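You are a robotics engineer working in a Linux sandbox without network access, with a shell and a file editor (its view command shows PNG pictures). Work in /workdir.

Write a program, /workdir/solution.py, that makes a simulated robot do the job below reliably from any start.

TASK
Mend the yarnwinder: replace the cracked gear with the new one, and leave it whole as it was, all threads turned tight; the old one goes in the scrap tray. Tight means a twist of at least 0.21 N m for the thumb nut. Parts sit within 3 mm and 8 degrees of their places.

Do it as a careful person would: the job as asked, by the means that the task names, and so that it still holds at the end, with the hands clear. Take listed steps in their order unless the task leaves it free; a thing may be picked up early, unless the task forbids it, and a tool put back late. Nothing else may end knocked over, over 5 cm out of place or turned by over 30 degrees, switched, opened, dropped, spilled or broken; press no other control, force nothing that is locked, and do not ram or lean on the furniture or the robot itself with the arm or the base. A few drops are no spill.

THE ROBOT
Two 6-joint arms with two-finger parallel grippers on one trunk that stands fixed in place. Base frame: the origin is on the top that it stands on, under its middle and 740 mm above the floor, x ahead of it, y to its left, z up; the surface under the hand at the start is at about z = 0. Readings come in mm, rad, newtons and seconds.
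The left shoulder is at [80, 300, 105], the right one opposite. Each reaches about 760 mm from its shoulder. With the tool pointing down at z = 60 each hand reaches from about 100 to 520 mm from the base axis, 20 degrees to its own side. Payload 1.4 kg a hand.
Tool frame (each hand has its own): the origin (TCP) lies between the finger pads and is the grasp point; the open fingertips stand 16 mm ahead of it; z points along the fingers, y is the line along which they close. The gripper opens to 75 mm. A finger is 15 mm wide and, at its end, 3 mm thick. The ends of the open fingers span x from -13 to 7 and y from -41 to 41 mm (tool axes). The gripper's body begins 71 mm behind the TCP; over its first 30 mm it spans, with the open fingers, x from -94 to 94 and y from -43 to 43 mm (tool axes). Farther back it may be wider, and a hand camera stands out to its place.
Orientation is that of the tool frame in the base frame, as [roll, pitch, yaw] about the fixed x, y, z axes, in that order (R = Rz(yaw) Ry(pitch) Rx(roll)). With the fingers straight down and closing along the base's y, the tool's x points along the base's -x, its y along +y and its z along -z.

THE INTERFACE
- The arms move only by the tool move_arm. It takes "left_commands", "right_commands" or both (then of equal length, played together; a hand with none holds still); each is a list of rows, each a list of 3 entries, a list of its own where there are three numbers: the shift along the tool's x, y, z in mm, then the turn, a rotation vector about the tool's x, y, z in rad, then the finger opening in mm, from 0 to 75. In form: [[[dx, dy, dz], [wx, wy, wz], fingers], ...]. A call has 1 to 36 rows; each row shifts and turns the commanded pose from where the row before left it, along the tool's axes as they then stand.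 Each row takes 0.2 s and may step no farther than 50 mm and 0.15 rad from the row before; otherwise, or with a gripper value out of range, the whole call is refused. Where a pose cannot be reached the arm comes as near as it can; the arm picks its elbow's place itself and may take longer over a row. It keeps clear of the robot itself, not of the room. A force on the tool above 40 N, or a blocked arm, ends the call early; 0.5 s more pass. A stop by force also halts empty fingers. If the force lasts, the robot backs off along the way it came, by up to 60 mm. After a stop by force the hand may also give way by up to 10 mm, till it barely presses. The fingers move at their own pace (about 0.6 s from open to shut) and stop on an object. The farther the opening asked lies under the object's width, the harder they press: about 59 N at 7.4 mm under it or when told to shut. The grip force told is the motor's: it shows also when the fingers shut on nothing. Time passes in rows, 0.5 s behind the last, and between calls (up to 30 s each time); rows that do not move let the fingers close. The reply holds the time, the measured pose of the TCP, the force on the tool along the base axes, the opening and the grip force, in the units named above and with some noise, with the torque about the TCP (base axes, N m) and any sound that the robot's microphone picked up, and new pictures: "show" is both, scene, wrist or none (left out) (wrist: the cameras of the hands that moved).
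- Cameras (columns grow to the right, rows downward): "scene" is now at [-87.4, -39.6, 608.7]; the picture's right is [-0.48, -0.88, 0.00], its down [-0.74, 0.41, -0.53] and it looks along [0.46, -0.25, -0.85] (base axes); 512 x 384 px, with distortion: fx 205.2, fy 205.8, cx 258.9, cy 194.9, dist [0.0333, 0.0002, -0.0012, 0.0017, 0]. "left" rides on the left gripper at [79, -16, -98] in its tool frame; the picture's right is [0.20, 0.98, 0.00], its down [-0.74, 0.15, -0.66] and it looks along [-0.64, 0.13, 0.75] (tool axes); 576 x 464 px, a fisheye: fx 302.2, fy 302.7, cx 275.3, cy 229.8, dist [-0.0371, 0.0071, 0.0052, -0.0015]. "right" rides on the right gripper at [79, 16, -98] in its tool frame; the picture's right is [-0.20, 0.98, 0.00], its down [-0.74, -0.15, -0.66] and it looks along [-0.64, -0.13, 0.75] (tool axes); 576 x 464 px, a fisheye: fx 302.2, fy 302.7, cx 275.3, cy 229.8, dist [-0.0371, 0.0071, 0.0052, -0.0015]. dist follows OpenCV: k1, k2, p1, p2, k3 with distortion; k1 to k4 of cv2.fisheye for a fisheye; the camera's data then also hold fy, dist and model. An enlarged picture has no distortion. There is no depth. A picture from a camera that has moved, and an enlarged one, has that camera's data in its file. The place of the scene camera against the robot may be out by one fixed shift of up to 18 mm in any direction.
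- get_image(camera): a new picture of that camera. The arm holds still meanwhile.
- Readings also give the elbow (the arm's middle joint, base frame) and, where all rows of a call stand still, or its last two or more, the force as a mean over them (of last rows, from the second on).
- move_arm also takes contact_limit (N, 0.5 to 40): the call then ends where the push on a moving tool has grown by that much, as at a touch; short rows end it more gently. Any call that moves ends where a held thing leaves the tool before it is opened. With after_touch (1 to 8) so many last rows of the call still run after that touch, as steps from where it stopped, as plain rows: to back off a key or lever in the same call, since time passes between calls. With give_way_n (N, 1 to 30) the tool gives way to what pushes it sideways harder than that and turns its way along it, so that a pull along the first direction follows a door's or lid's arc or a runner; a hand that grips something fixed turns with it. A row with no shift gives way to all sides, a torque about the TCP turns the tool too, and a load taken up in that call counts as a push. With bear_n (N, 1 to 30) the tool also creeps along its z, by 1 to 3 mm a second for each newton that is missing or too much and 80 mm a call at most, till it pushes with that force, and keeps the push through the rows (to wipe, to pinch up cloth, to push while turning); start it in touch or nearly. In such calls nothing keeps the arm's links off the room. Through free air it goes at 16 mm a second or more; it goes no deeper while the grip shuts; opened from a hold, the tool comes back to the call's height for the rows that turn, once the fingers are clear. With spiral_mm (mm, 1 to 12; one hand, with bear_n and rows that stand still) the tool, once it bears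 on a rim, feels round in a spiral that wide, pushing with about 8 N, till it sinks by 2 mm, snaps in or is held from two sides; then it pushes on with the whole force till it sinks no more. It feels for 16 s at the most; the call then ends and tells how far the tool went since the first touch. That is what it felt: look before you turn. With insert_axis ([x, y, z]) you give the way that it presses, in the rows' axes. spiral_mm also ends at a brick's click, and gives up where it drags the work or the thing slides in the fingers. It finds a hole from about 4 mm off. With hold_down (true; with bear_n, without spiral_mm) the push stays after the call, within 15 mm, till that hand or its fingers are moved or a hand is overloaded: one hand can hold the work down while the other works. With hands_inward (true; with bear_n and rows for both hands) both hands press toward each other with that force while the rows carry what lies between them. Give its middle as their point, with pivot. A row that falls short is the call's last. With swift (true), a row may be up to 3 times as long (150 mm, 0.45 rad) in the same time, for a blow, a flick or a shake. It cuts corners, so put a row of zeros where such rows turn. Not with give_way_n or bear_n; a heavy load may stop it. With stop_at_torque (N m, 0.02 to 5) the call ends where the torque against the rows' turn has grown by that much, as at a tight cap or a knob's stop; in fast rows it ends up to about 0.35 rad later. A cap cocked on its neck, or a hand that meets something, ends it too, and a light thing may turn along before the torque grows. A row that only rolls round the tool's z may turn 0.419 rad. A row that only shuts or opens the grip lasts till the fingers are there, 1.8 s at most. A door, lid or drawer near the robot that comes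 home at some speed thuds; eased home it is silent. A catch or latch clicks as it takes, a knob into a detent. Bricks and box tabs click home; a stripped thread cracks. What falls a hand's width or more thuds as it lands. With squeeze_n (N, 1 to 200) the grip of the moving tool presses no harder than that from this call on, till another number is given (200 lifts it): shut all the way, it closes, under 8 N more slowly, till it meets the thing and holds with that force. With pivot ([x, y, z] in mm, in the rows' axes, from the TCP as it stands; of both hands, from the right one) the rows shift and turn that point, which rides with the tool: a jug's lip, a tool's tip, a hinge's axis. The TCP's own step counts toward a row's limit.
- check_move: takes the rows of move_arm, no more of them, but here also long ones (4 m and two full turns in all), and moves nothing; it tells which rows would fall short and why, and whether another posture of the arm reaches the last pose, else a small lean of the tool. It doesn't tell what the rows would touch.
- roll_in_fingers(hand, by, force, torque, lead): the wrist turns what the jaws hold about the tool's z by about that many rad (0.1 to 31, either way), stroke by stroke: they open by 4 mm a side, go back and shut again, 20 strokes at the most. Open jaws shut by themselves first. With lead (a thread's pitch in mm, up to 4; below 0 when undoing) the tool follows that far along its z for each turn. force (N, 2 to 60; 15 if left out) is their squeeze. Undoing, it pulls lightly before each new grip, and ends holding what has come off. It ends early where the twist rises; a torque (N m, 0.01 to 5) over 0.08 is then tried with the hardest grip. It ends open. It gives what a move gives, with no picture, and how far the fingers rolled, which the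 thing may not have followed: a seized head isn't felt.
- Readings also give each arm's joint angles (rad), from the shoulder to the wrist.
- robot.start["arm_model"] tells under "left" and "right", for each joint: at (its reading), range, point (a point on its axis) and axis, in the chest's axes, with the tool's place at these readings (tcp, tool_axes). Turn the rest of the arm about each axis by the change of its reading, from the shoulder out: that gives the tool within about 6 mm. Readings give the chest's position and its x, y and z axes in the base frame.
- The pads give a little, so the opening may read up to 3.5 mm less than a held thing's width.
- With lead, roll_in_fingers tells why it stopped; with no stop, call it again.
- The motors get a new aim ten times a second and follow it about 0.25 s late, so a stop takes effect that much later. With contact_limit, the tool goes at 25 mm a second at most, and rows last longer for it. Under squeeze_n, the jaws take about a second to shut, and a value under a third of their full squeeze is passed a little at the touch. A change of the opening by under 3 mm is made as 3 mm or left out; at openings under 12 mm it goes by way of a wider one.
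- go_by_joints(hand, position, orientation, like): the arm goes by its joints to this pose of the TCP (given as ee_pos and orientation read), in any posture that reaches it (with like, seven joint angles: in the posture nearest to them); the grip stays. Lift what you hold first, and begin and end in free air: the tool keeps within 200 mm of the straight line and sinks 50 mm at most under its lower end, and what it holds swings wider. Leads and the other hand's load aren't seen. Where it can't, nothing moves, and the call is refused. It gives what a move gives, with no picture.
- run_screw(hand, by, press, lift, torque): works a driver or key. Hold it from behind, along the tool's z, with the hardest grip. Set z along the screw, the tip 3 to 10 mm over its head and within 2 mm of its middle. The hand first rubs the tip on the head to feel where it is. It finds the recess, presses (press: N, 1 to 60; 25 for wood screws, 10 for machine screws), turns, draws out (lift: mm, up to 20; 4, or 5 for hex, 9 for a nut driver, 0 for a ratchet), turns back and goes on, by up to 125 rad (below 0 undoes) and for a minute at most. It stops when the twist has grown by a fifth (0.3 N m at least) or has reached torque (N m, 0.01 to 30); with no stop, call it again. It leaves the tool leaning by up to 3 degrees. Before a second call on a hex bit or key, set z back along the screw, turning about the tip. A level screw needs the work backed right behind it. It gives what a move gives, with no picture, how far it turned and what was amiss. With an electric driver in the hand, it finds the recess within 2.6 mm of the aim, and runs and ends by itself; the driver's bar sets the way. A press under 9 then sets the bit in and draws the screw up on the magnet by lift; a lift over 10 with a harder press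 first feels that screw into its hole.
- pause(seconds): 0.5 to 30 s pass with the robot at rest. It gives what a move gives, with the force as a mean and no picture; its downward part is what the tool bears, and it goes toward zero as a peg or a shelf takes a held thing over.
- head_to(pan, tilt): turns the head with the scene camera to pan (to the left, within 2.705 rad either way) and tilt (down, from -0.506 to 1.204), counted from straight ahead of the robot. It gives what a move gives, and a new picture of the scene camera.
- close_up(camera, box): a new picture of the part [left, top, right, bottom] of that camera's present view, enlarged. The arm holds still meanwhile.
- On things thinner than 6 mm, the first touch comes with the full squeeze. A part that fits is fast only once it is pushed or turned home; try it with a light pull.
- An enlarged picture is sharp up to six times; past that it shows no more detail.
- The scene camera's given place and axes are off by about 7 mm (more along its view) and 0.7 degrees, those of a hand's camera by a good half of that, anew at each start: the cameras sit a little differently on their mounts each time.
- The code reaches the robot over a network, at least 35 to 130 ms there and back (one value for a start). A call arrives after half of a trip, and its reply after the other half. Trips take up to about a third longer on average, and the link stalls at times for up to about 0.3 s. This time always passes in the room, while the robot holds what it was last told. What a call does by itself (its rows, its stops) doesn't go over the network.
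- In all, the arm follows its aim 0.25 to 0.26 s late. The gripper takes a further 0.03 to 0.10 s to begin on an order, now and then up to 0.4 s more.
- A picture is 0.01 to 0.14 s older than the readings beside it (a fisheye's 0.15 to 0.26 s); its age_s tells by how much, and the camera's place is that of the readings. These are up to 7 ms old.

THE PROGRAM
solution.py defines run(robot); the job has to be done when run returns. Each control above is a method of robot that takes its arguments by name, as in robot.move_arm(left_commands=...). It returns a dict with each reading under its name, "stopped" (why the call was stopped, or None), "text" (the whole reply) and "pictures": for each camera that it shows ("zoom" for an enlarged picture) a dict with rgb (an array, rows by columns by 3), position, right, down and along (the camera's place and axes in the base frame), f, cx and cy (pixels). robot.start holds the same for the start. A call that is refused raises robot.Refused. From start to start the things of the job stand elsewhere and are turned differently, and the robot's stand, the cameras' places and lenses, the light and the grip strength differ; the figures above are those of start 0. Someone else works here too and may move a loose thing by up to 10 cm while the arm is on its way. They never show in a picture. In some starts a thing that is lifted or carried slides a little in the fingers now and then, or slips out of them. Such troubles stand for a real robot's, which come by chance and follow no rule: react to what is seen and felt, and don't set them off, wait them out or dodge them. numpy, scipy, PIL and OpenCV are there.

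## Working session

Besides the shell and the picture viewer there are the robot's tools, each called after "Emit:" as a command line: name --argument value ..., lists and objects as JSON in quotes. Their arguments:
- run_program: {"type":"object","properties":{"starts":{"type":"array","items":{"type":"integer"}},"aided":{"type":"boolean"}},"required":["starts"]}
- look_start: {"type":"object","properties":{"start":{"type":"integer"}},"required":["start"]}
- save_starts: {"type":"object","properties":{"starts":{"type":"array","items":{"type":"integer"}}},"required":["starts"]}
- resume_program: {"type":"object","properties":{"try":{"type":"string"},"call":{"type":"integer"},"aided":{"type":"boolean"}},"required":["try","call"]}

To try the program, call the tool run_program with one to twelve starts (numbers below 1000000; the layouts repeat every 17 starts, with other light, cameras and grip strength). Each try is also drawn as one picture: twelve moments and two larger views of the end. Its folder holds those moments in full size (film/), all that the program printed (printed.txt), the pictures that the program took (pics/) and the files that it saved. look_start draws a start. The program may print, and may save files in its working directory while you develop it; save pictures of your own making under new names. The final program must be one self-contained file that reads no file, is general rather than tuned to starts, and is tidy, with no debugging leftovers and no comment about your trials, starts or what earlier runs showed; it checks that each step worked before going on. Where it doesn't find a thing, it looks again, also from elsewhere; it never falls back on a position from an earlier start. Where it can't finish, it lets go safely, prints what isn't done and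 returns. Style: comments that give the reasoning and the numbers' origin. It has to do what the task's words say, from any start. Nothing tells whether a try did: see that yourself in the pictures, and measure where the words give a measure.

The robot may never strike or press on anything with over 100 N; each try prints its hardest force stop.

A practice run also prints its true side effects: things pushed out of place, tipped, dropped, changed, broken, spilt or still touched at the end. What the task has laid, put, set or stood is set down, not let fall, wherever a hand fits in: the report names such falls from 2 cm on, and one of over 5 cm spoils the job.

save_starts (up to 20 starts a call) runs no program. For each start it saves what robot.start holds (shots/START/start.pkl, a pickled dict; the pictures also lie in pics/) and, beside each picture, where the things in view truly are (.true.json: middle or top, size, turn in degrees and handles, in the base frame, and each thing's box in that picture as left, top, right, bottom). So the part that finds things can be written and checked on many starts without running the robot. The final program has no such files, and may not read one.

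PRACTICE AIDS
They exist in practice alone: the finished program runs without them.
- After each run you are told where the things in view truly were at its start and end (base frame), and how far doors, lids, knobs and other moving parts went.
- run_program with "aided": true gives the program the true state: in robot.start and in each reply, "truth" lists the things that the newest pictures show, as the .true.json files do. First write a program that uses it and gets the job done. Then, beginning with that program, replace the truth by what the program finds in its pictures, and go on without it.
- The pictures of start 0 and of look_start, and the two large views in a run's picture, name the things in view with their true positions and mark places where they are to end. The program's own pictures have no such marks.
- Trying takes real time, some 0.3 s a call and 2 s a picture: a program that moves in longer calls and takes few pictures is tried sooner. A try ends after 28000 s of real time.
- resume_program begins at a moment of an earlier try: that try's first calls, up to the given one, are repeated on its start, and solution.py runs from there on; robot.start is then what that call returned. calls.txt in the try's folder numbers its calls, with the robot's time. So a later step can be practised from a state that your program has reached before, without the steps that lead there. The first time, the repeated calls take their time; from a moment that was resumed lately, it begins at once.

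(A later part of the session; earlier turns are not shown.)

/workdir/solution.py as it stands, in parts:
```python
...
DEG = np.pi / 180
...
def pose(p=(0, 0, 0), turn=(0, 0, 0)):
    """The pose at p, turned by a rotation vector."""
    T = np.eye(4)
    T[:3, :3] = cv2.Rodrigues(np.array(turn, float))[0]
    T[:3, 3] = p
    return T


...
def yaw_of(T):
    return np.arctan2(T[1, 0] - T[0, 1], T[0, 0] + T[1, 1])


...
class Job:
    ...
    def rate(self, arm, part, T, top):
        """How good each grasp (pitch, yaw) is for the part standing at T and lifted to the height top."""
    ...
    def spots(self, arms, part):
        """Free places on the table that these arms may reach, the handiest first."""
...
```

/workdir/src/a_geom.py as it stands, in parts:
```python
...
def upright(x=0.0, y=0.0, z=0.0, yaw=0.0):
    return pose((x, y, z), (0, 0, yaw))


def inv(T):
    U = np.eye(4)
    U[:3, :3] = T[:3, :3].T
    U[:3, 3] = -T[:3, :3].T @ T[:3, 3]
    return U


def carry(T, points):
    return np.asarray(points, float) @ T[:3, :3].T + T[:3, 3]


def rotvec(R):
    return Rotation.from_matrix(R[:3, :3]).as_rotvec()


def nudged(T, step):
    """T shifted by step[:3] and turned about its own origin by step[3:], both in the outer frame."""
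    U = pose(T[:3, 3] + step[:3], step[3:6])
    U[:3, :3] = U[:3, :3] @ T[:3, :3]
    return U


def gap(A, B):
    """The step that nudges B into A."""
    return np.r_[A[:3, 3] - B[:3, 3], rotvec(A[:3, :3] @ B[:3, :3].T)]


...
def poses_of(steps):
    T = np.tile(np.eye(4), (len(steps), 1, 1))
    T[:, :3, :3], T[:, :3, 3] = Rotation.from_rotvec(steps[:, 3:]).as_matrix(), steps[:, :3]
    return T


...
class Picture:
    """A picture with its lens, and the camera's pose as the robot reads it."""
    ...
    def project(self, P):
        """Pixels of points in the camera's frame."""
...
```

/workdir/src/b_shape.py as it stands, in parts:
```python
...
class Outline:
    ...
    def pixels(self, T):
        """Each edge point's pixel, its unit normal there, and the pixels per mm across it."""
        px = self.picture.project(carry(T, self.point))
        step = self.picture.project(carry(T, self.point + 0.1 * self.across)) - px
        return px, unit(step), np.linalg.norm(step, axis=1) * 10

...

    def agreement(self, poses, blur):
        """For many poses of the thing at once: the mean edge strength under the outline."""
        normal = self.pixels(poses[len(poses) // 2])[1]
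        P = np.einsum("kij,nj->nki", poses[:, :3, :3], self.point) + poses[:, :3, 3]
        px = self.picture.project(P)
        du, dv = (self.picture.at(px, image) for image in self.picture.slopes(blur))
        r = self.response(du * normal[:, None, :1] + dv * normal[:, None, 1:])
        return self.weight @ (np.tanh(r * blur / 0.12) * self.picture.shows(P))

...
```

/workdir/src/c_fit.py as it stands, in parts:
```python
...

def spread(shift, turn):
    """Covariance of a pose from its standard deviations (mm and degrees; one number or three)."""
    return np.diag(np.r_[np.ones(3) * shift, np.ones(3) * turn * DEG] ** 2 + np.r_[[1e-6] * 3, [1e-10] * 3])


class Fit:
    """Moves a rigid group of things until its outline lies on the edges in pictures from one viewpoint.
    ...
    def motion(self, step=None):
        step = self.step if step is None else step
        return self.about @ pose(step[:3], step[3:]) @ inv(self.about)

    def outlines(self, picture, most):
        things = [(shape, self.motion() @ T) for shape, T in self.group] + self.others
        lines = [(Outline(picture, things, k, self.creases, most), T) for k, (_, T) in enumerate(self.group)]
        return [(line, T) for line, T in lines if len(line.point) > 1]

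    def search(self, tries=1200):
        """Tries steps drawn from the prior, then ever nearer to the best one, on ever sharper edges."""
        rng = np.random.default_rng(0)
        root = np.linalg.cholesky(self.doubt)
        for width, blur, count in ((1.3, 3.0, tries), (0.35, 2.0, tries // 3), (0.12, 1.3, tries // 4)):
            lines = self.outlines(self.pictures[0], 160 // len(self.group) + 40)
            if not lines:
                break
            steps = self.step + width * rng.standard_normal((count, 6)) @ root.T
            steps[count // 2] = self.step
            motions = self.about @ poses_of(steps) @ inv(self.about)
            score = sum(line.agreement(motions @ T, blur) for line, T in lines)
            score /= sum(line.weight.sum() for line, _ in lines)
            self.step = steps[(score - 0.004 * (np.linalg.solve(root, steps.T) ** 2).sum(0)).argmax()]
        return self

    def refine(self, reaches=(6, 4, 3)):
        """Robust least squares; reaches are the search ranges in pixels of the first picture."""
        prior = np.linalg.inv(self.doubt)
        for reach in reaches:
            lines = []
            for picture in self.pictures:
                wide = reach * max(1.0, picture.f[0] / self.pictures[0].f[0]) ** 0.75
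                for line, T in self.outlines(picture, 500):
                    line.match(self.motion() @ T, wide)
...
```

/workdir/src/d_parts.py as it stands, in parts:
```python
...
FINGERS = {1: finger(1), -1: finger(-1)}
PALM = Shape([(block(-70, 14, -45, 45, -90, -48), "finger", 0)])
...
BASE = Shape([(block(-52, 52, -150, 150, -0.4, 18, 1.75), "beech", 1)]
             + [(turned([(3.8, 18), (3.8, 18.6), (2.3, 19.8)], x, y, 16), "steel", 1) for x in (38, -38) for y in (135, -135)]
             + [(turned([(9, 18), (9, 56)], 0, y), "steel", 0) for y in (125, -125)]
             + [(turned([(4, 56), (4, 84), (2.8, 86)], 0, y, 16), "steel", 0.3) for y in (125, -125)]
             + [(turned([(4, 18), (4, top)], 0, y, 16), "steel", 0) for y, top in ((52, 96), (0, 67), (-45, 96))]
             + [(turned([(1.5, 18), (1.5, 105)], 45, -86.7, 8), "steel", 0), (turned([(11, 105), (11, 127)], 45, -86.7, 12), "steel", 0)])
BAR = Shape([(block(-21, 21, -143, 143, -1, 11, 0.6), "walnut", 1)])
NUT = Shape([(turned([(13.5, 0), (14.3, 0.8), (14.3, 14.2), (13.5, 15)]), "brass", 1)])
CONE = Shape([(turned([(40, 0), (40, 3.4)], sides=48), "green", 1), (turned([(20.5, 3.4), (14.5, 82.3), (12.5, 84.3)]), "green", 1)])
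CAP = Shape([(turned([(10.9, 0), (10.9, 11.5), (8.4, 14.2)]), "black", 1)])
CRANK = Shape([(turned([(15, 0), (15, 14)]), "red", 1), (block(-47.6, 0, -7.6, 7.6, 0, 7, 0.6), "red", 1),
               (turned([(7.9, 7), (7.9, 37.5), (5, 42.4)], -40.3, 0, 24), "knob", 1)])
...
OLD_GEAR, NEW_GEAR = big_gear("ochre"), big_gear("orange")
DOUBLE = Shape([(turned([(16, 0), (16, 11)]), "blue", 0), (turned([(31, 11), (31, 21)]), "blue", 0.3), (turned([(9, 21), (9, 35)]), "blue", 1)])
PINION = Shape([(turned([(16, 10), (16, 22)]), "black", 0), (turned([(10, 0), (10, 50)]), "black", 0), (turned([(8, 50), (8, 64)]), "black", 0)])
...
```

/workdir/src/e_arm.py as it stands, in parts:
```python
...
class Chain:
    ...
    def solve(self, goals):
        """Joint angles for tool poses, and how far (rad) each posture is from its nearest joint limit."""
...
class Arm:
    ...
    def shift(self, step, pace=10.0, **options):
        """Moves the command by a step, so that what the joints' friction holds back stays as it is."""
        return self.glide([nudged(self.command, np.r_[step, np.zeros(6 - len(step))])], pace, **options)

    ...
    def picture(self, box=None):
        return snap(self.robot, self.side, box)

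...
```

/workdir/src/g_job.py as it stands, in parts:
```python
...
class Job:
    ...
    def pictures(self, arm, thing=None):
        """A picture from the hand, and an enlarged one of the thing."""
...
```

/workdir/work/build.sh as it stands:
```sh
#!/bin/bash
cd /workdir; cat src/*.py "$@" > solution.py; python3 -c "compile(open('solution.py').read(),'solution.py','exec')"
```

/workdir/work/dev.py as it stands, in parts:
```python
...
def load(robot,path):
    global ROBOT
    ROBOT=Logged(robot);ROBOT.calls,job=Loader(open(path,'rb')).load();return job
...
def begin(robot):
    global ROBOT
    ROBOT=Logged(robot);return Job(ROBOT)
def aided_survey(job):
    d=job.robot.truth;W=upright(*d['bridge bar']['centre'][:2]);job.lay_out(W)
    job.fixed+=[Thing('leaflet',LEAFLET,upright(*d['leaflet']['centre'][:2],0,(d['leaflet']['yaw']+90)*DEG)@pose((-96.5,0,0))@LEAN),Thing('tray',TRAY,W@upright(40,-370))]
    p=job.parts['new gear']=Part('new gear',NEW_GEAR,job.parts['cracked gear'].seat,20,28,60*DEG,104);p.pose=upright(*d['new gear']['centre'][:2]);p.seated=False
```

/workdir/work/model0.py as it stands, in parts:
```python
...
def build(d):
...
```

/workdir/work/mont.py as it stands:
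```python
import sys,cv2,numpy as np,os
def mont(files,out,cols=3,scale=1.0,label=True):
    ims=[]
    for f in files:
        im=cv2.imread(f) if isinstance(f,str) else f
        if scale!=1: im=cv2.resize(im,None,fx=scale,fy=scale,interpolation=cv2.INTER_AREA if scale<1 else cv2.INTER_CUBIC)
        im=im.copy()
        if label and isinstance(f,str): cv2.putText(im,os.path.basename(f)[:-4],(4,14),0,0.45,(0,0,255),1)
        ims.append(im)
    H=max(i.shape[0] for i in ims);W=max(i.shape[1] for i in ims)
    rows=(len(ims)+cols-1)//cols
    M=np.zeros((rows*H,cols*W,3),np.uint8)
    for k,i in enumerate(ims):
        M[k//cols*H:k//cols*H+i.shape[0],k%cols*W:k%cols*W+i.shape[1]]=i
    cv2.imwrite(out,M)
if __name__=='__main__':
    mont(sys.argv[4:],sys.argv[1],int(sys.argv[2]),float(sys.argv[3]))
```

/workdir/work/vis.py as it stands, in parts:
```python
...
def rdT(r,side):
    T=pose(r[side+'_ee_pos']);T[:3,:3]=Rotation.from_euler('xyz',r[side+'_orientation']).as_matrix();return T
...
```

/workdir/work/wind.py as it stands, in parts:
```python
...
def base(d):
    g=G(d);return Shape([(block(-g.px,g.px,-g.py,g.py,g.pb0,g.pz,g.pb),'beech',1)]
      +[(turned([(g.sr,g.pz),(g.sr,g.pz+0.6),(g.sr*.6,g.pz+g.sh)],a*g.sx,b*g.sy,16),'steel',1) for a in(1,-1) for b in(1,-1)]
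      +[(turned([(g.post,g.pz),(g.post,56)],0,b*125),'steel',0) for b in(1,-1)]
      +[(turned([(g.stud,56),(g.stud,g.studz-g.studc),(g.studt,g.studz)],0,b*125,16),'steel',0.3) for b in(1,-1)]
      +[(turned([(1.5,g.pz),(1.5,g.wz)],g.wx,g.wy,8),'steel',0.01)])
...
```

Emit:
resume_program --try "010_start5" --call 105 --aided true

```text
start 5: the program ran to its end; ended at 362 s after 104 calls; force stops 0; side effects: cw nut0 is still touched; picture: runs/012_start5/film.png
truly, at the start (base frame, mm): new gear middle [411.0, 258.0, 32.0], turned 11.0 degrees; double gear middle [320.0, 20.0, 38.0], turned -90.0 degrees; bridge bar middle [320.0, 20.0, 62.0], turned -90.0 degrees; crank middle [303.0, 72.0, 91.0], turned -90.0 degrees; yarn cone middle [320.0, -25.0, 112.0], turned -90.0 degrees; thumb nut middle [320.0, 145.0, 74.0], turned -90.0 degrees; thumb nut middle [320.0, -105.0, 74.0], turned -90.0 degrees; axle cap middle [320.0, 72.0, 93.0], turned -90.0 degrees; cracked gear middle [320.0, 72.0, 52.0], turned -90.0 degrees; scrap top [360.0, -350.0, 4.0], turned -90.0 degrees; scrap tray middle [360.0, -350.0, 14.0], turned -90.0 degrees; leaflet middle [570.0, -36.0, 133.0], turned -100.0 degrees
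truly, at the end (base frame, mm): new gear middle [411.0, 258.0, 32.0], turned 11.0 degrees; double gear middle [320.0, 20.0, 38.0], turned -87.0 degrees; cone pinion middle [320.0, -25.0, 52.0], turned -90.0 degrees; bridge bar middle [320.0, 20.0, 62.0], turned -90.0 degrees; crank middle [202.0, 108.0, 22.0], turned -90.0 degrees; yarn cone middle [199.0, -25.0, 43.0], turned -73.0 degrees; thumb nut middle [324.0, 144.0, 109.0], turned -29.0 degrees; thumb nut middle [320.0, -105.0, 74.0], turned -90.0 degrees; axle cap middle [417.0, 73.0, 8.0], turned -139.0 degrees; cracked gear middle [320.0, 72.0, 52.0], turned -93.0 degrees; scrap top [360.0, -350.0, 4.0], turned -90.0 degrees; scrap tray middle [360.0, -350.0, 14.0], turned -90.0 degrees; leaflet middle [570.0, -36.0, 133.0], turned -100.0 degrees
] w 44.6
   turned     #178 t304 tool [320.47 146.02  95.03] r-c [-0.1   0.46  2.95 -0.36  0.88 -1.43] F [ 3.4  -2.13 -1.4 ] M [-0.21 -0.22 -0.09] w 29.0
   pull       #179 t306 tool [320.49 146.43  96.01] r-c [-0.1   0.86 -2.05 -0.04  0.92 -0.97] F [ -7.2  -0.5 -17.1] M [-0.16 -0.15 -0.02] w 29.0
9 [([320.0, 145.0, 80.0], 180.0, 0)] 141.77729749679565
   at         #184 t314 tool [319.17 145.31  92.24] r-c [0.24 2.16 3.65 0.01 1.11 0.13] F [ 3.6 -2.7  1.8] M [0.07 0.03 0.02] w 43.9
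   turned     #186 t320 tool [320.   145.38  95.72] r-c [-0.6  -0.15  3.   -0.45  0.95 -1.71] F [ 2.82 -2.   -0.23] M [-0.19 -0.2  -0.06] w 29.0
   pull       #187 t322 tool [320.   145.84  97.92] r-c [-0.6   0.35 -0.8  -0.21  1.18 -0.86] F [ -8.    0.8 -18.1] M [-0.18 -0.11  0.01] w 29.0
   at         #191 t330 tool [319.18 144.82  92.19] r-c [-0.31  1.94  3.58 -0.28  0.94 -0.03] F [ 4.  -2.5  1.7] M [0.01 0.06 0.04] w 43.9
   turned     #193 t336 tool [320.58 146.06  95.86] r-c [ 0.    0.53  2.44 -0.38  1.04 -1.66] F [ 3.12 -2.71 -3.03] M [-0.23 -0.25 -0.07] w 28.4
   pull       #194 t338 tool [320.2  146.21  96.79] r-c [-0.4   0.63 -2.66 -0.15  1.07 -1.03] F [ -7.9   0.3 -19. ] M [-0.24 -0.16 -0.08] w 28.4
   at         #198 t346 tool [318.89 144.66  93.56] r-c [ 0.18  0.86  3.46 -0.28  0.94 -0.03] F [ 3.7 -3.   1.1] M [0.05 0.06 0.02] w 43.6
   turned     #200 t352 tool [320.79 145.94  97.42] r-c [ 0.21  0.42  3.49 -0.42  0.71 -0.97] F [ 3.87 -2.82  0.42] M [ 0.04 -0.04 -0.01] w 29.0
   pull       #201 t354 tool [320.83 145.66 102.  ] r-c [ 0.21  0.22  2.09 -0.42  0.71 -0.97] F [-0.7 -0.2 -3.8] M [-0.02 -0.07 -0.06] w 29.0
12 [([321.0, 145.0, 87.0], -29.0, 1)] 183.69071102142334
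   pull       #203 t355 tool [321.07 145.33 106.55] r-c [ 0.41  0.02  2.69 -0.58  0.68 -0.85] F [ 0.2 -0.7 -3. ] M [-0.03  0.   -0.07] w 29.0
   pull       #204 t357 tool [322.81 144.94 110.87] r-c [ 2.11 -0.28  3.09 -0.66  0.38 -0.73] F [-0.4  1.2 -2.9] M [-0.06 -0.02 -0.05] w 29.0
   pull       #205 t358 tool [323.23 144.73 114.64] r-c [ 2.51 -0.38  2.89 -0.73  0.29 -0.73] F [-0.8  0.2 -3.2] M [-0.07 -0.02 -0.05] w 29.0
   pull       #206 t360 tool [323.87 144.22 118.51] r-c [ 3.11 -0.78  2.79 -0.8   0.2  -0.73] F [-2.1  0.6 -2.6] M [-0.05 -0.02 -0.02] w 29.0
   pull       #207 t361 tool [323.93 143.85 122.88] r-c [ 3.11 -1.08  3.19 -0.8   0.2  -0.84] F [-2.   1.2 -2.7] M [-0.06 -0.05 -0.04] w 29.0
      fit BASE+BAR q0.73 len213 [-0.32  0.71  1.07 -0.57 -0.04  0.1 ]
== checkpoint nutoff call 209
```

```bash
cd /workdir; head -40 runs/012*/printed.txt | cut -c1-170; grep '^[0-9]* \[' runs/012*/printed.txt
```

```text
-30.827400106620075 [(-140, 13), (-130, 13), (-120, 14), (-110, 14), (-100, 15), (-90, 16), (-80, 16), (-70, 17), (-60, 17), (-50, 18), (-40, 18), (-30, 19), (-20, 18), (
      fit BASE+BAR q0.81 len192 [ 0.26 -0.24 -0.06 -0.17  0.1  -0.43]
      fit BASE+BAR q0.92 len248 [-0.72  2.    0.47  0.02  0.04 -0.94]
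   at         #110 t156 tool [319.13 143.91  85.92] r-c [-2.04  1.77  2.97  0.46  0.91  0.25] F [ 3.6 -3.1 -0.1] M [0.04 0.   0.03] w 44.2
   turned     #112 t162 tool [319.75 146.23  88.28] r-c [-0.84  0.6   2.23 -0.33  0.34 -1.82] F [ 2.8  -0.26 -0.85] M [-0.44 -0.41 -0.1 ] w 28.7
   pull       #113 t164 tool [319.96 146.46  89.01] r-c [-0.64  0.8  -3.07  0.02  0.43 -1.31] F [ -8.1   1.7 -18.2] M [-0.47 -0.36 -0.07] w 28.7
0 [([320.0, 145.0, 75.0], 79.0, 0)] 16.1296603679657
   at         #118 t172 tool [318.8  144.82  86.9 ] r-c [-2.76  1.98  3.46  0.36  0.94  0.48] F [ 1.6 -1.8  1.5] M [0.1  0.02 0.04] w 43.6
   turned     #120 t178 tool [319.56 145.77  88.48] r-c [-1.04  0.08  1.78 -0.17  0.36 -1.37] F [ 3.46 -0.85  0.22] M [-0.22 -0.23 -0.08] w 28.4
   pull       #121 t179 tool [319.27 145.87  89.6 ] r-c [-1.34  0.18 -3.12 -0.    0.59 -0.97] F [ -7.    1.2 -18.5] M [-0.23 -0.17 -0.06] w 28.4
   at         #125 t187 tool [318.81 145.1   87.76] r-c [-2.12  2.15  3.73  0.14  0.96  0.26] F [ 2.5 -1.3  2.1] M [0.04 0.03 0.05] w 43.6
   turned     #127 t193 tool [319.76 145.81  89.75] r-c [-0.83  0.17  2.42 -0.33  0.34 -1.25] F [ 2.91 -1.41 -0.08] M [-0.17 -0.23 -0.07] w 28.7
   pull       #128 t195 tool [319.57 145.93  91.1 ] r-c [-1.03  0.27 -2.28 -0.12  0.53 -0.74] F [ -6.    0.8 -16.9] M [-0.14 -0.12 -0.03] w 28.7
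   at         #132 t203 tool [318.25 143.74  88.08] r-c [-2.67  0.95  2.94 -0.04  0.87  0.21] F [ 4.  -3.2  0.1] M [-0.01  0.06 -0.01] w 43.9
   turned     #134 t209 tool [320.24 146.35  90.33] r-c [-0.33  0.75  2.27 -0.1   0.46 -1.37] F [ 1.84 -1.06 -0.41] M [-0.23 -0.18 -0.11] w 29.0
   pull       #135 t210 tool [320.16 146.78  91.74] r-c [-0.43  1.15 -2.33  0.11  0.65 -0.85] F [ -7.9   1.7 -17.8] M [-0.18 -0.18 -0.04] w 29.0
3 [([320.0, 145.0, 77.0], -128.0, 0)] 58.472657680511475
   at         #140 t219 tool [319.59 144.5   89.93] r-c [-1.03  2.1   4.44  0.13  0.84  0.11] F [ 1.4 -0.7  1.9] M [0.03 0.03 0.02] w 43.9
   turned     #142 t225 tool [319.86 145.62  91.53] r-c [-0.73  0.04  2.72 -0.38  0.75 -1.65] F [ 3.15 -0.82  0.51] M [-0.24 -0.27 -0.08] w 28.4
   pull       #143 t227 tool [319.47 146.    92.61] r-c [-1.13  0.44 -2.18 -0.34  1.   -1.03] F [ -2.3  -2.  -16.6] M [-0.22 -0.2  -0.07] w 28.4
   at         #147 t235 tool [318.6  144.92  89.2 ] r-c [-2.06  2.35  3.56 -0.03  1.03  0.2 ] F [ 2.8 -1.6  1.6] M [0.03 0.02 0.05] w 44.6
   turned     #149 t241 tool [320.17 145.81  91.99] r-c [-0.42  0.22  2.56 -0.26  0.72 -1.54] F [ 2.88 -1.14  0.48] M [-0.15 -0.28 -0.05] w 28.7
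   pull       #150 t243 tool [320.07 146.2   93.21] r-c [-0.52  0.62 -2.24 -0.16  0.86 -0.97] F [ -1.1  -2.  -13.2] M [-0.21 -0.17 -0.07] w 28.7
   at         #154 t251 tool [318.79 144.93  89.84] r-c [-1.59  2.1   3.49  0.02  1.    0.08] F [ 2.1 -2.5  0.3] M [-0.02  0.04  0.02] w 43.6
   turned     #156 t257 tool [319.98 145.54  92.52] r-c [-0.62 -0.09  2.51 -0.28  0.6  -1.54] F [ 2.9  -1.08  0.07] M [-0.21 -0.25 -0.1 ] w 29.0
   pull       #157 t259 tool [319.79 145.96  93.71] r-c [-0.82  0.31 -2.39  0.05  0.85 -1.2 ] F [ -5.8  -0.3 -18.2] M [-0.22 -0.14 -0.05] w 29.0
6 [([320.0, 145.0, 79.0], 23.0, 0)] 99.87358570098877
   at         #162 t267 tool [319.22 143.94  90.21] r-c [-0.88  1.04  2.98 -0.06  0.85 -0.03] F [ 3.3 -3.4  1.6] M [0.   0.01 0.03] w 44.2
   turned     #164 t273 tool [320.58 146.43  92.82] r-c [-0.01  0.79  2.16  0.01  0.52 -1.42] F [ 2.89 -0.95 -0.16] M [-0.23 -0.18 -0.09] w 28.4
   pull       #165 t275 tool [320.67 146.83  94.35] r-c [ 0.09  1.19 -2.44  0.3   0.8  -0.85] F [ -3.8  -2.  -16.1] M [-0.23 -0.18  0.01] w 28.4
   at         #169 t283 tool [320.3  143.92  92.32] r-c [0.23 1.67 4.4  0.12 0.72 0.03] F [ 1.6 -0.8  1.8] M [0.07 0.02 0.03] w 44.6
   turned     #171 t289 tool [320.27 145.93  94.17] r-c [-0.31  0.38  2.7  -0.41  0.91 -1.71] F [ 2.79 -3.09 -1.96] M [-0.1  -0.26 -0.04] w 28.7
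   pull       #172 t290 tool [320.38 146.39  96.16] r-c [-0.21  0.88 -1.3  -0.18  1.02 -1.14] F [ -6.5  -1.3 -16.9] M [-0.21 -0.1  -0.05] w 28.4
   at         #176 t298 tool [318.99 144.52  91.98] r-c [-0.93  1.9   3.34 -0.26  0.96 -0.02] F [ 3.5 -2.9  0.9] M [0.02 0.08 0.06] w 44.6
   turned     #178 t304 tool [320.47 146.02  95.03] r-c [-0.1   0.46  2.95 -0.36  0.88 -1.43] F [ 3.4  -2.13 -1.4 ] M [-0.21 -0.22 -0.09] w 29.0
   pull       #179 t306 tool [320.49 146.43  96.01] r-c [-0.1   0.86 -2.05 -0.04  0.92 -0.97] F [ -7.2  -0.5 -17.1] M [-0.16 -0.15 -0.02] w 29.0
9 [([320.0, 145.0, 80.0], 180.0, 0)] 141.77729749679565
   at         #184 t314 tool [319.17 145.31  92.24] r-c [0.24 2.16 3.65 0.01 1.11 0.13] F [ 3.6 -2.7  1.8] M [0.07 0.03 0.02] w 43.9
   turned     #186 t320 tool [320.   145.38  95.72] r-c [-0.6  -0.15  3.   -0.45  0.95 -1.71] F [ 2.82 -2.   -0.23] M [-0.19 -0.2  -0.06] w 29.0
   pull       #187 t322 tool [320.   145.84  97.92] r-c [-0.6   0.35 -0.8  -0.21  1.18 -0.86] F [ -8.    0.8 -18.1] M [-0.18 -0.11  0.01] w 29.0
0 [([320.0, 145.0, 75.0], 79.0, 0)] 16.1296603679657
3 [([320.0, 145.0, 77.0], -128.0, 0)] 58.472657680511475
6 [([320.0, 145.0, 79.0], 23.0, 0)] 99.87358570098877
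9 [([320.0, 145.0, 80.0], 180.0, 0)] 141.77729749679565
12 [([321.0, 145.0, 87.0], -29.0, 1)] 183.69071102142334
```

```bash
cd /workdir
cat > work/t4.py <<'E'
import sys,time,pickle,json,glob
exec(open('/workdir/solution.py').read())
class R: Refused=Exception
for n in map(int,sys.argv[1:]):
    r=R();r.start=pickle.load(open(f'shots/{n}/start.pkl','rb'));t=json.load(open(glob.glob(f'shots/{n}/pics/*scene.true.json')[0]));r.start['truth']=t if isinstance(t,list) else t['things']
    job=begin(r);aided_survey(job);print('--',n,job.base.pose[:2,3])
    for k in list(job.parts)[:5]: del job.parts[k]
    p=job.parts['bridge bar']
    for arm in job.arms:
        first=job.rate(arm,p,p.pose,p.free);print(arm.side,first[:,9],first[:,27],[(s[:2,3].tolist(),round(yaw_of(s)/DEG)) for _,s in zip(range(4),job.spots([arm],p))])
E
python3 work/t4.py 0 2 3 4 5 7 8 11 12
```

```text
-- 0 [ 270. -130.]
right [-99. -99. -99. -99. -99.] [ 22.64 -99.   -99.   -99.   -99.  ] [([176.0, -180.0], 0), ([428.0, -240.0], 0), ([428.0, -252.0], -22), ([428.0, -204.0], 0)]
left [-99.   -99.    25.24 -99.   -99.  ] [-99. -99. -99. -99. -99.] [([164.0, -168.0], 0), ([104.0, -12.0], 0), ([236.0, 108.0], 68), ([236.0, 108.0], -90)]
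-- 2 [320. -80.]
right [-99. -99. -99. -99. -99.] [ 20.28 -99.   -99.   -99.   -99.  ] [([212.0, -84.0], 0), ([224.0, -132.0], 0), ([416.0, -84.0], 0), ([224.0, -168.0], 0)]
left [-99.  -99.   24.8 -99.  -99. ] [-99. -99. -99. -99. -99.] [([212.0, -84.0], 0), ([224.0, -132.0], 0), ([188.0, -108.0], 0), ([200.0, -156.0], 0)]
-- 3 [ 320. -180.]
right [-99. -99. -99. -99. -99.] [ 21.89 -99.   -99.   -99.   -99.  ] [([224.0, -228.0], 0), ([428.0, -180.0], 0), ([212.0, -180.0], 0), ([212.0, -144.0], 0)]
left [-99. -99. -99. -99. -99.] [-99. -99. -99. -99. -99.] [([212.0, -144.0], 0), ([212.0, -108.0], 0), ([176.0, -156.0], 0), ([212.0, -72.0], 0)]
-- 4 [320. -30.]
right [-99. -99. -99. -99. -99.] [ 15.91 -99.   -99.   -99.   -99.  ] [([212.0, -36.0], 0), ([224.0, -84.0], 0), ([212.0, 0.0], 0), ([212.0, 36.0], 0)]
left [-99.    21.74  24.6  -99.   -99.  ] [-99. -99. -99. -99. -99.] [([212.0, -36.0], 0), ([224.0, -84.0], 0), ([212.0, 0.0], 0), ([212.0, 36.0], 0)]
-- 5 [320.  20.]
right [-99. -99. -99. -99. -99.] [-99. -99. -99. -99. -99.] [([212.0, 24.0], 0), ([224.0, -24.0], 0), ([212.0, 60.0], 0), ([224.0, -60.0], 0)]
left [-99.    23.68  24.36 -99.   -99.  ] [-99. -99. -99. -99. -99.] [([212.0, 24.0], 0), ([224.0, -24.0], 0), ([212.0, 60.0], 0), ([416.0, 24.0], 0)]
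-- 7 [ 220. -130.]
right [-99. -99. -99. -99. -99.] [ 23.04 -99.   -99.   -99.   -99.  ] [([416.0, -156.0], 0), ([392.0, -192.0], -22), ([404.0, -156.0], -22), ([404.0, -216.0], 0)]
left [-99.   -99.    25.54 -99.   -99.  ] [-99. -99. -99. -99. -99.] [([272.0, 120.0], 22), ([320.0, 132.0], 0), ([272.0, 156.0], 22), ([260.0, 192.0], 0)]
-- 8 [ 320. -130.]
right [-99. -99. -99. -99. -99.] [ 22.33 -99.   -99.   -99.   -99.  ] [([428.0, -132.0], 0), ([212.0, -132.0], 0), ([224.0, -180.0], 0), ([428.0, -96.0], 0)]
left [-99. -99. -99. -99. -99.] [-99. -99. -99. -99. -99.] [([212.0, -132.0], 0), ([212.0, -96.0], 0), ([212.0, -60.0], 0), ([188.0, -156.0], 0)]
-- 11 [220. -80.]
right [-99. -99. -99. -99. -99.] [ 23.42 -99.   -99.   -99.   -99.  ] [([320.0, -48.0], 0), ([116.0, -24.0], 0), ([320.0, -132.0], 0), ([320.0, -12.0], 0)]
left [-99.    24.73  25.41 -99.   -99.  ] [-99. -99. -99. -99. -99.] [([320.0, -48.0], 0), ([116.0, -24.0], 0), ([320.0, -12.0], 0), ([116.0, 12.0], 0)]
-- 12 [ 320. -230.]
right [-99.    18.91  14.73 -99.   -99.  ] [ 21.38 -99.   -99.   -99.   -99.  ] [([212.0, -228.0], 0), ([224.0, -276.0], 0), ([212.0, -192.0], 0), ([416.0, -228.0], 0)]
left [-99. -99. -99. -99. -99.] [-99. -99. -99. -99. -99.] [([200.0, -156.0], 0), ([200.0, -120.0], 0), ([164.0, -168.0], 22), ([200.0, -84.0], 0)]
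```

```bash
cd /workdir && python3 - <<'E'
s=open('src/c_fit.py').read()
i=s.index('    def search(');j=s.index('    def refine(')
s=s[:i]+'''    def search(self, count=500):
        """Draws steps from the prior, then ever nearer to the best ones, and tries them on ever sharper edges."""
        rng = np.random.default_rng(0)
        root = np.linalg.cholesky(self.doubt)
        steps, width = 1.2 * rng.standard_normal((2 * count, 6)) @ root.T, 1.0
        steps[0] = 0
        while True:
            lines = self.outlines(self.pictures[0], 120 // len(self.group) + 40)
            if not lines:
                return self
            weight = sum(line.weight.sum() for line, _ in lines)
            # How far, in pixels, this round's steps scatter the edges.
            scatter = width * np.sqrt(sum(line.weight @ line.shift(self.motion() @ T, self.motion(self.step + d) @ T) ** 2
                                          for line, T in lines for d in root.T) / weight)
            blur = BLURS[min(np.searchsorted(BLURS, scatter / 4), len(BLURS) - 1)]
            motions = self.about @ poses_of(steps) @ inv(self.about)
            score = sum(line.agreement(motions @ T, blur, self.motion() @ T) for line, T in lines) / weight
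            best = steps[np.argsort(0.003 * (np.linalg.solve(root, steps.T) ** 2).sum(0) - score)[:count // 25]]
            self.step = best[0]
            if scatter < 2.5:
                return self
            width *= 0.45
            steps = np.vstack([best, np.repeat(best, 25, 0) + width * rng.standard_normal((25 * len(best), 6)) @ root.T])

'''+s[j:]
s=s.replace("def spread(","BLURS = (1.3, 2.0, 3.0, 4.5, 7.0)\n\n\ndef spread(")
open('src/c_fit.py','w').write(s)
s=open('src/b_shape.py').read()
s=s.replace('''    def agreement(self, poses, blur):
        """For many poses of the thing at once: the mean edge strength under the outline."""
        normal = self.pixels(poses[len(poses) // 2])[1]
''','''    def shift(self, T, U):
        """How many pixels each edge moves across itself when the thing goes from T to U."""
        px, normal, _ = self.pixels(T)
        return ((self.picture.project(carry(U, self.point)) - px) * normal).sum(1)

    def agreement(self, poses, blur, T):
        """For many poses of the thing near T at once: the summed edge strength under the outline."""
        normal = self.pixels(T)[1]
''')
open('src/b_shape.py','w').write(s)
E
cat > work/t6.py <<'E'
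exec(open('/workdir/work/vis.py').read())
import time
Dn,Cs=pickle.load(open('work/wind.pkl','rb'));d=pickle.load(open('runs/005_start5/log.pkl','rb'))
world=[(BASE,np.eye(4)),(BAR,upright(0,0,56)),(NUT,upright(0,125,67)),(NUT,upright(0,-125,67)),(CONE,upright(0,-45,70)),(CAP,upright(0,52,85)),(CRANK,upright(0,52,70)),(OLD_GEAR,upright(0,52,20)),(DOUBLE,upright(0,0,20)),(PINION,upright(0,-45,20))]
rng=np.random.default_rng(1)
for ng in (2,5):
  print('group',ng)
  for i in range(0,len(d['log']),2):
    l=d['log'][i];p=Picture(l['pic']);C=Cs[i//2];sg=1 if l['cam']=='right' else -1
    M=inv(rdT(l,l['cam']) if l['cam']+'_ee_pos' in l else np.eye(4)) if 0 else None
    M=np.eye(4);M[:3,:3]=np.array([[-0.2*sg,.98,0],[-.74,-.15*sg,-.66],[-.64,-.13*sg,.75]]).T;M=pose((76,16*sg+(3.6 if sg<0 else 0),-95),rotvec(M))
    hand=[(FINGERS[s],inv(M)@pose((0,s*37.5,0))) for s in(1,-1)]+[(PALM,inv(M))]
    doubt=spread((14,14,7),2.5);out=[];t=time.time()
    for k in range(5):
        T=C@inv(M);Ci=inv(nudged(T,np.linalg.cholesky(doubt)@rng.standard_normal(6))@M)
        f=Fit([p],[(s,Ci@X) for s,X in world[:ng]],[(s,Ci@X) for s,X in world[ng:]]+hand,Ci@pose(T[:3,3]),doubt*1.5)
        f.others=hand+f.others[:-3]
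        f.search().refine();e=gap(inv(f.motion()@Ci)@inv(M),T);out.append('%4.1f/%.2f'%(np.linalg.norm(e[:3]),f.quality))
    print(i//2,' '.join(out),'len %d'%f.length,'%.1fs'%((time.time()-t)/5))
E
python3 work/t6.py
```

```text
group 2
0  0.6/0.74  1.0/0.80  3.5/0.59  0.6/0.72  8.0/0.45 len 97 0.2s
1  1.1/0.67 12.6/0.67  0.4/0.80  0.7/0.79  0.5/0.73 len 204 0.1s
2  2.0/0.90  1.9/0.82  2.1/0.74  2.0/0.90  1.9/0.87 len 243 0.1s
3  1.2/0.89  1.2/0.90  1.2/0.86  1.1/0.83  1.2/0.91 len 328 0.1s
4  1.4/0.79  1.7/0.78  1.9/0.86  2.0/0.83  2.1/0.87 len 350 0.1s
5 10.6/0.67  1.4/0.90  1.0/0.86  0.8/0.87  1.2/0.86 len 216 0.1s
6  0.4/0.78 12.2/0.55  7.7/0.55  9.8/0.37 15.6/0.64 len 116 0.2s
7  0.6/0.79  0.6/0.82  0.9/0.80  1.2/0.75  0.6/0.83 len 190 0.2s
8 15.5/0.72  1.0/0.52  0.9/0.71  0.8/0.77  1.0/0.70 len 209 0.1s
9  1.0/0.80  1.0/0.70  1.0/0.80  1.4/0.70  0.9/0.84 len 218 0.1s
10  1.2/0.65  5.9/0.73  1.5/0.71  1.4/0.61  5.2/0.76 len 190 0.1s
11  9.7/0.79  9.6/0.70  1.2/0.90  1.2/0.83  1.2/0.81 len 188 0.1s
12  0.4/0.87  0.9/0.81  0.7/0.61  0.7/0.61  0.7/0.69 len 160 0.1s
13  0.5/0.88  0.6/0.90  3.6/0.83 14.0/0.67  3.6/0.82 len 160 0.1s
14  0.7/0.89  0.8/0.83  0.9/0.87  0.7/0.71  0.6/0.85 len 244 0.1s
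15  1.1/0.81  0.7/0.69  1.1/0.83  1.1/0.82  1.2/0.83 len 326 0.1s
16  0.8/0.80  1.1/0.85  0.7/0.87  0.6/0.84  0.7/0.71 len 278 0.1s
17  0.5/0.70  0.6/0.92  0.5/0.53  0.9/0.61  0.6/0.72 len 130 0.1s
18  0.2/0.77  4.3/0.63  0.4/0.70  0.3/0.88  0.2/0.98 len 126 0.1s
19  0.9/0.75  1.0/0.81  7.8/0.62  9.4/0.80  1.0/0.93 len 167 0.1s
group 5
0  4.2/0.71  1.7/0.64  6.5/0.76  1.5/0.77  6.3/0.64 len 171 0.2s
1  1.4/0.77  1.1/0.82  1.3/0.83  1.9/0.81  1.1/0.72 len 221 0.2s
2  1.8/0.78  2.0/0.83  1.9/0.82  2.0/0.80  1.9/0.79 len 338 0.2s
3  0.8/0.84  0.8/0.82  0.7/0.77  0.7/0.77  0.8/0.86 len 420 0.2s
4  0.6/0.77  1.0/0.82  1.0/0.84  0.9/0.81  0.7/0.81 len 459 0.3s
5  0.7/0.84  0.9/0.76  0.8/0.81  0.6/0.82  0.8/0.81 len 288 0.2s
6  0.2/0.76  0.2/0.72  0.2/0.78  0.3/0.77  0.2/0.80 len 334 0.2s
7  1.5/0.80  1.1/0.80  1.0/0.78  1.1/0.75  1.2/0.76 len 202 0.2s
8  1.1/0.73  1.1/0.78  1.0/0.76  1.2/0.78  1.0/0.78 len 381 0.2s
9  1.5/0.82  1.5/0.82  1.5/0.84  1.5/0.83  1.5/0.81 len 356 0.2s
10  1.7/0.58  5.9/0.68  5.7/0.71  1.9/0.56  1.3/0.63 len 186 0.2s
11  0.2/0.91  0.3/0.93  0.2/0.90  0.3/0.92  0.3/0.87 len 289 0.2s
12  0.6/0.86  0.6/0.84  0.6/0.78  0.5/0.85  0.6/0.86 len 307 0.2s
13  0.6/0.89  0.6/0.86  0.6/0.89  0.6/0.89  0.6/0.89 len 287 0.2s
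14  1.0/0.86  1.0/0.86  1.0/0.89  1.1/0.81  1.0/0.89 len 394 0.2s
15  1.2/0.78  1.1/0.80  1.1/0.76  1.1/0.83  1.1/0.81 len 507 0.3s
16  1.0/0.77  0.8/0.80  1.0/0.84  0.7/0.82  0.7/0.84 len 398 0.2s
17  0.4/0.84  0.4/0.94  0.4/0.94  0.4/0.90  0.4/0.88 len 285 0.2s
18  0.5/0.94  0.5/0.94  0.5/0.91  0.5/0.92  0.5/0.93 len 255 0.2s
19  0.7/0.83  0.3/0.92  0.3/0.92  0.3/0.92  0.3/0.92 len 288 0.2s
```

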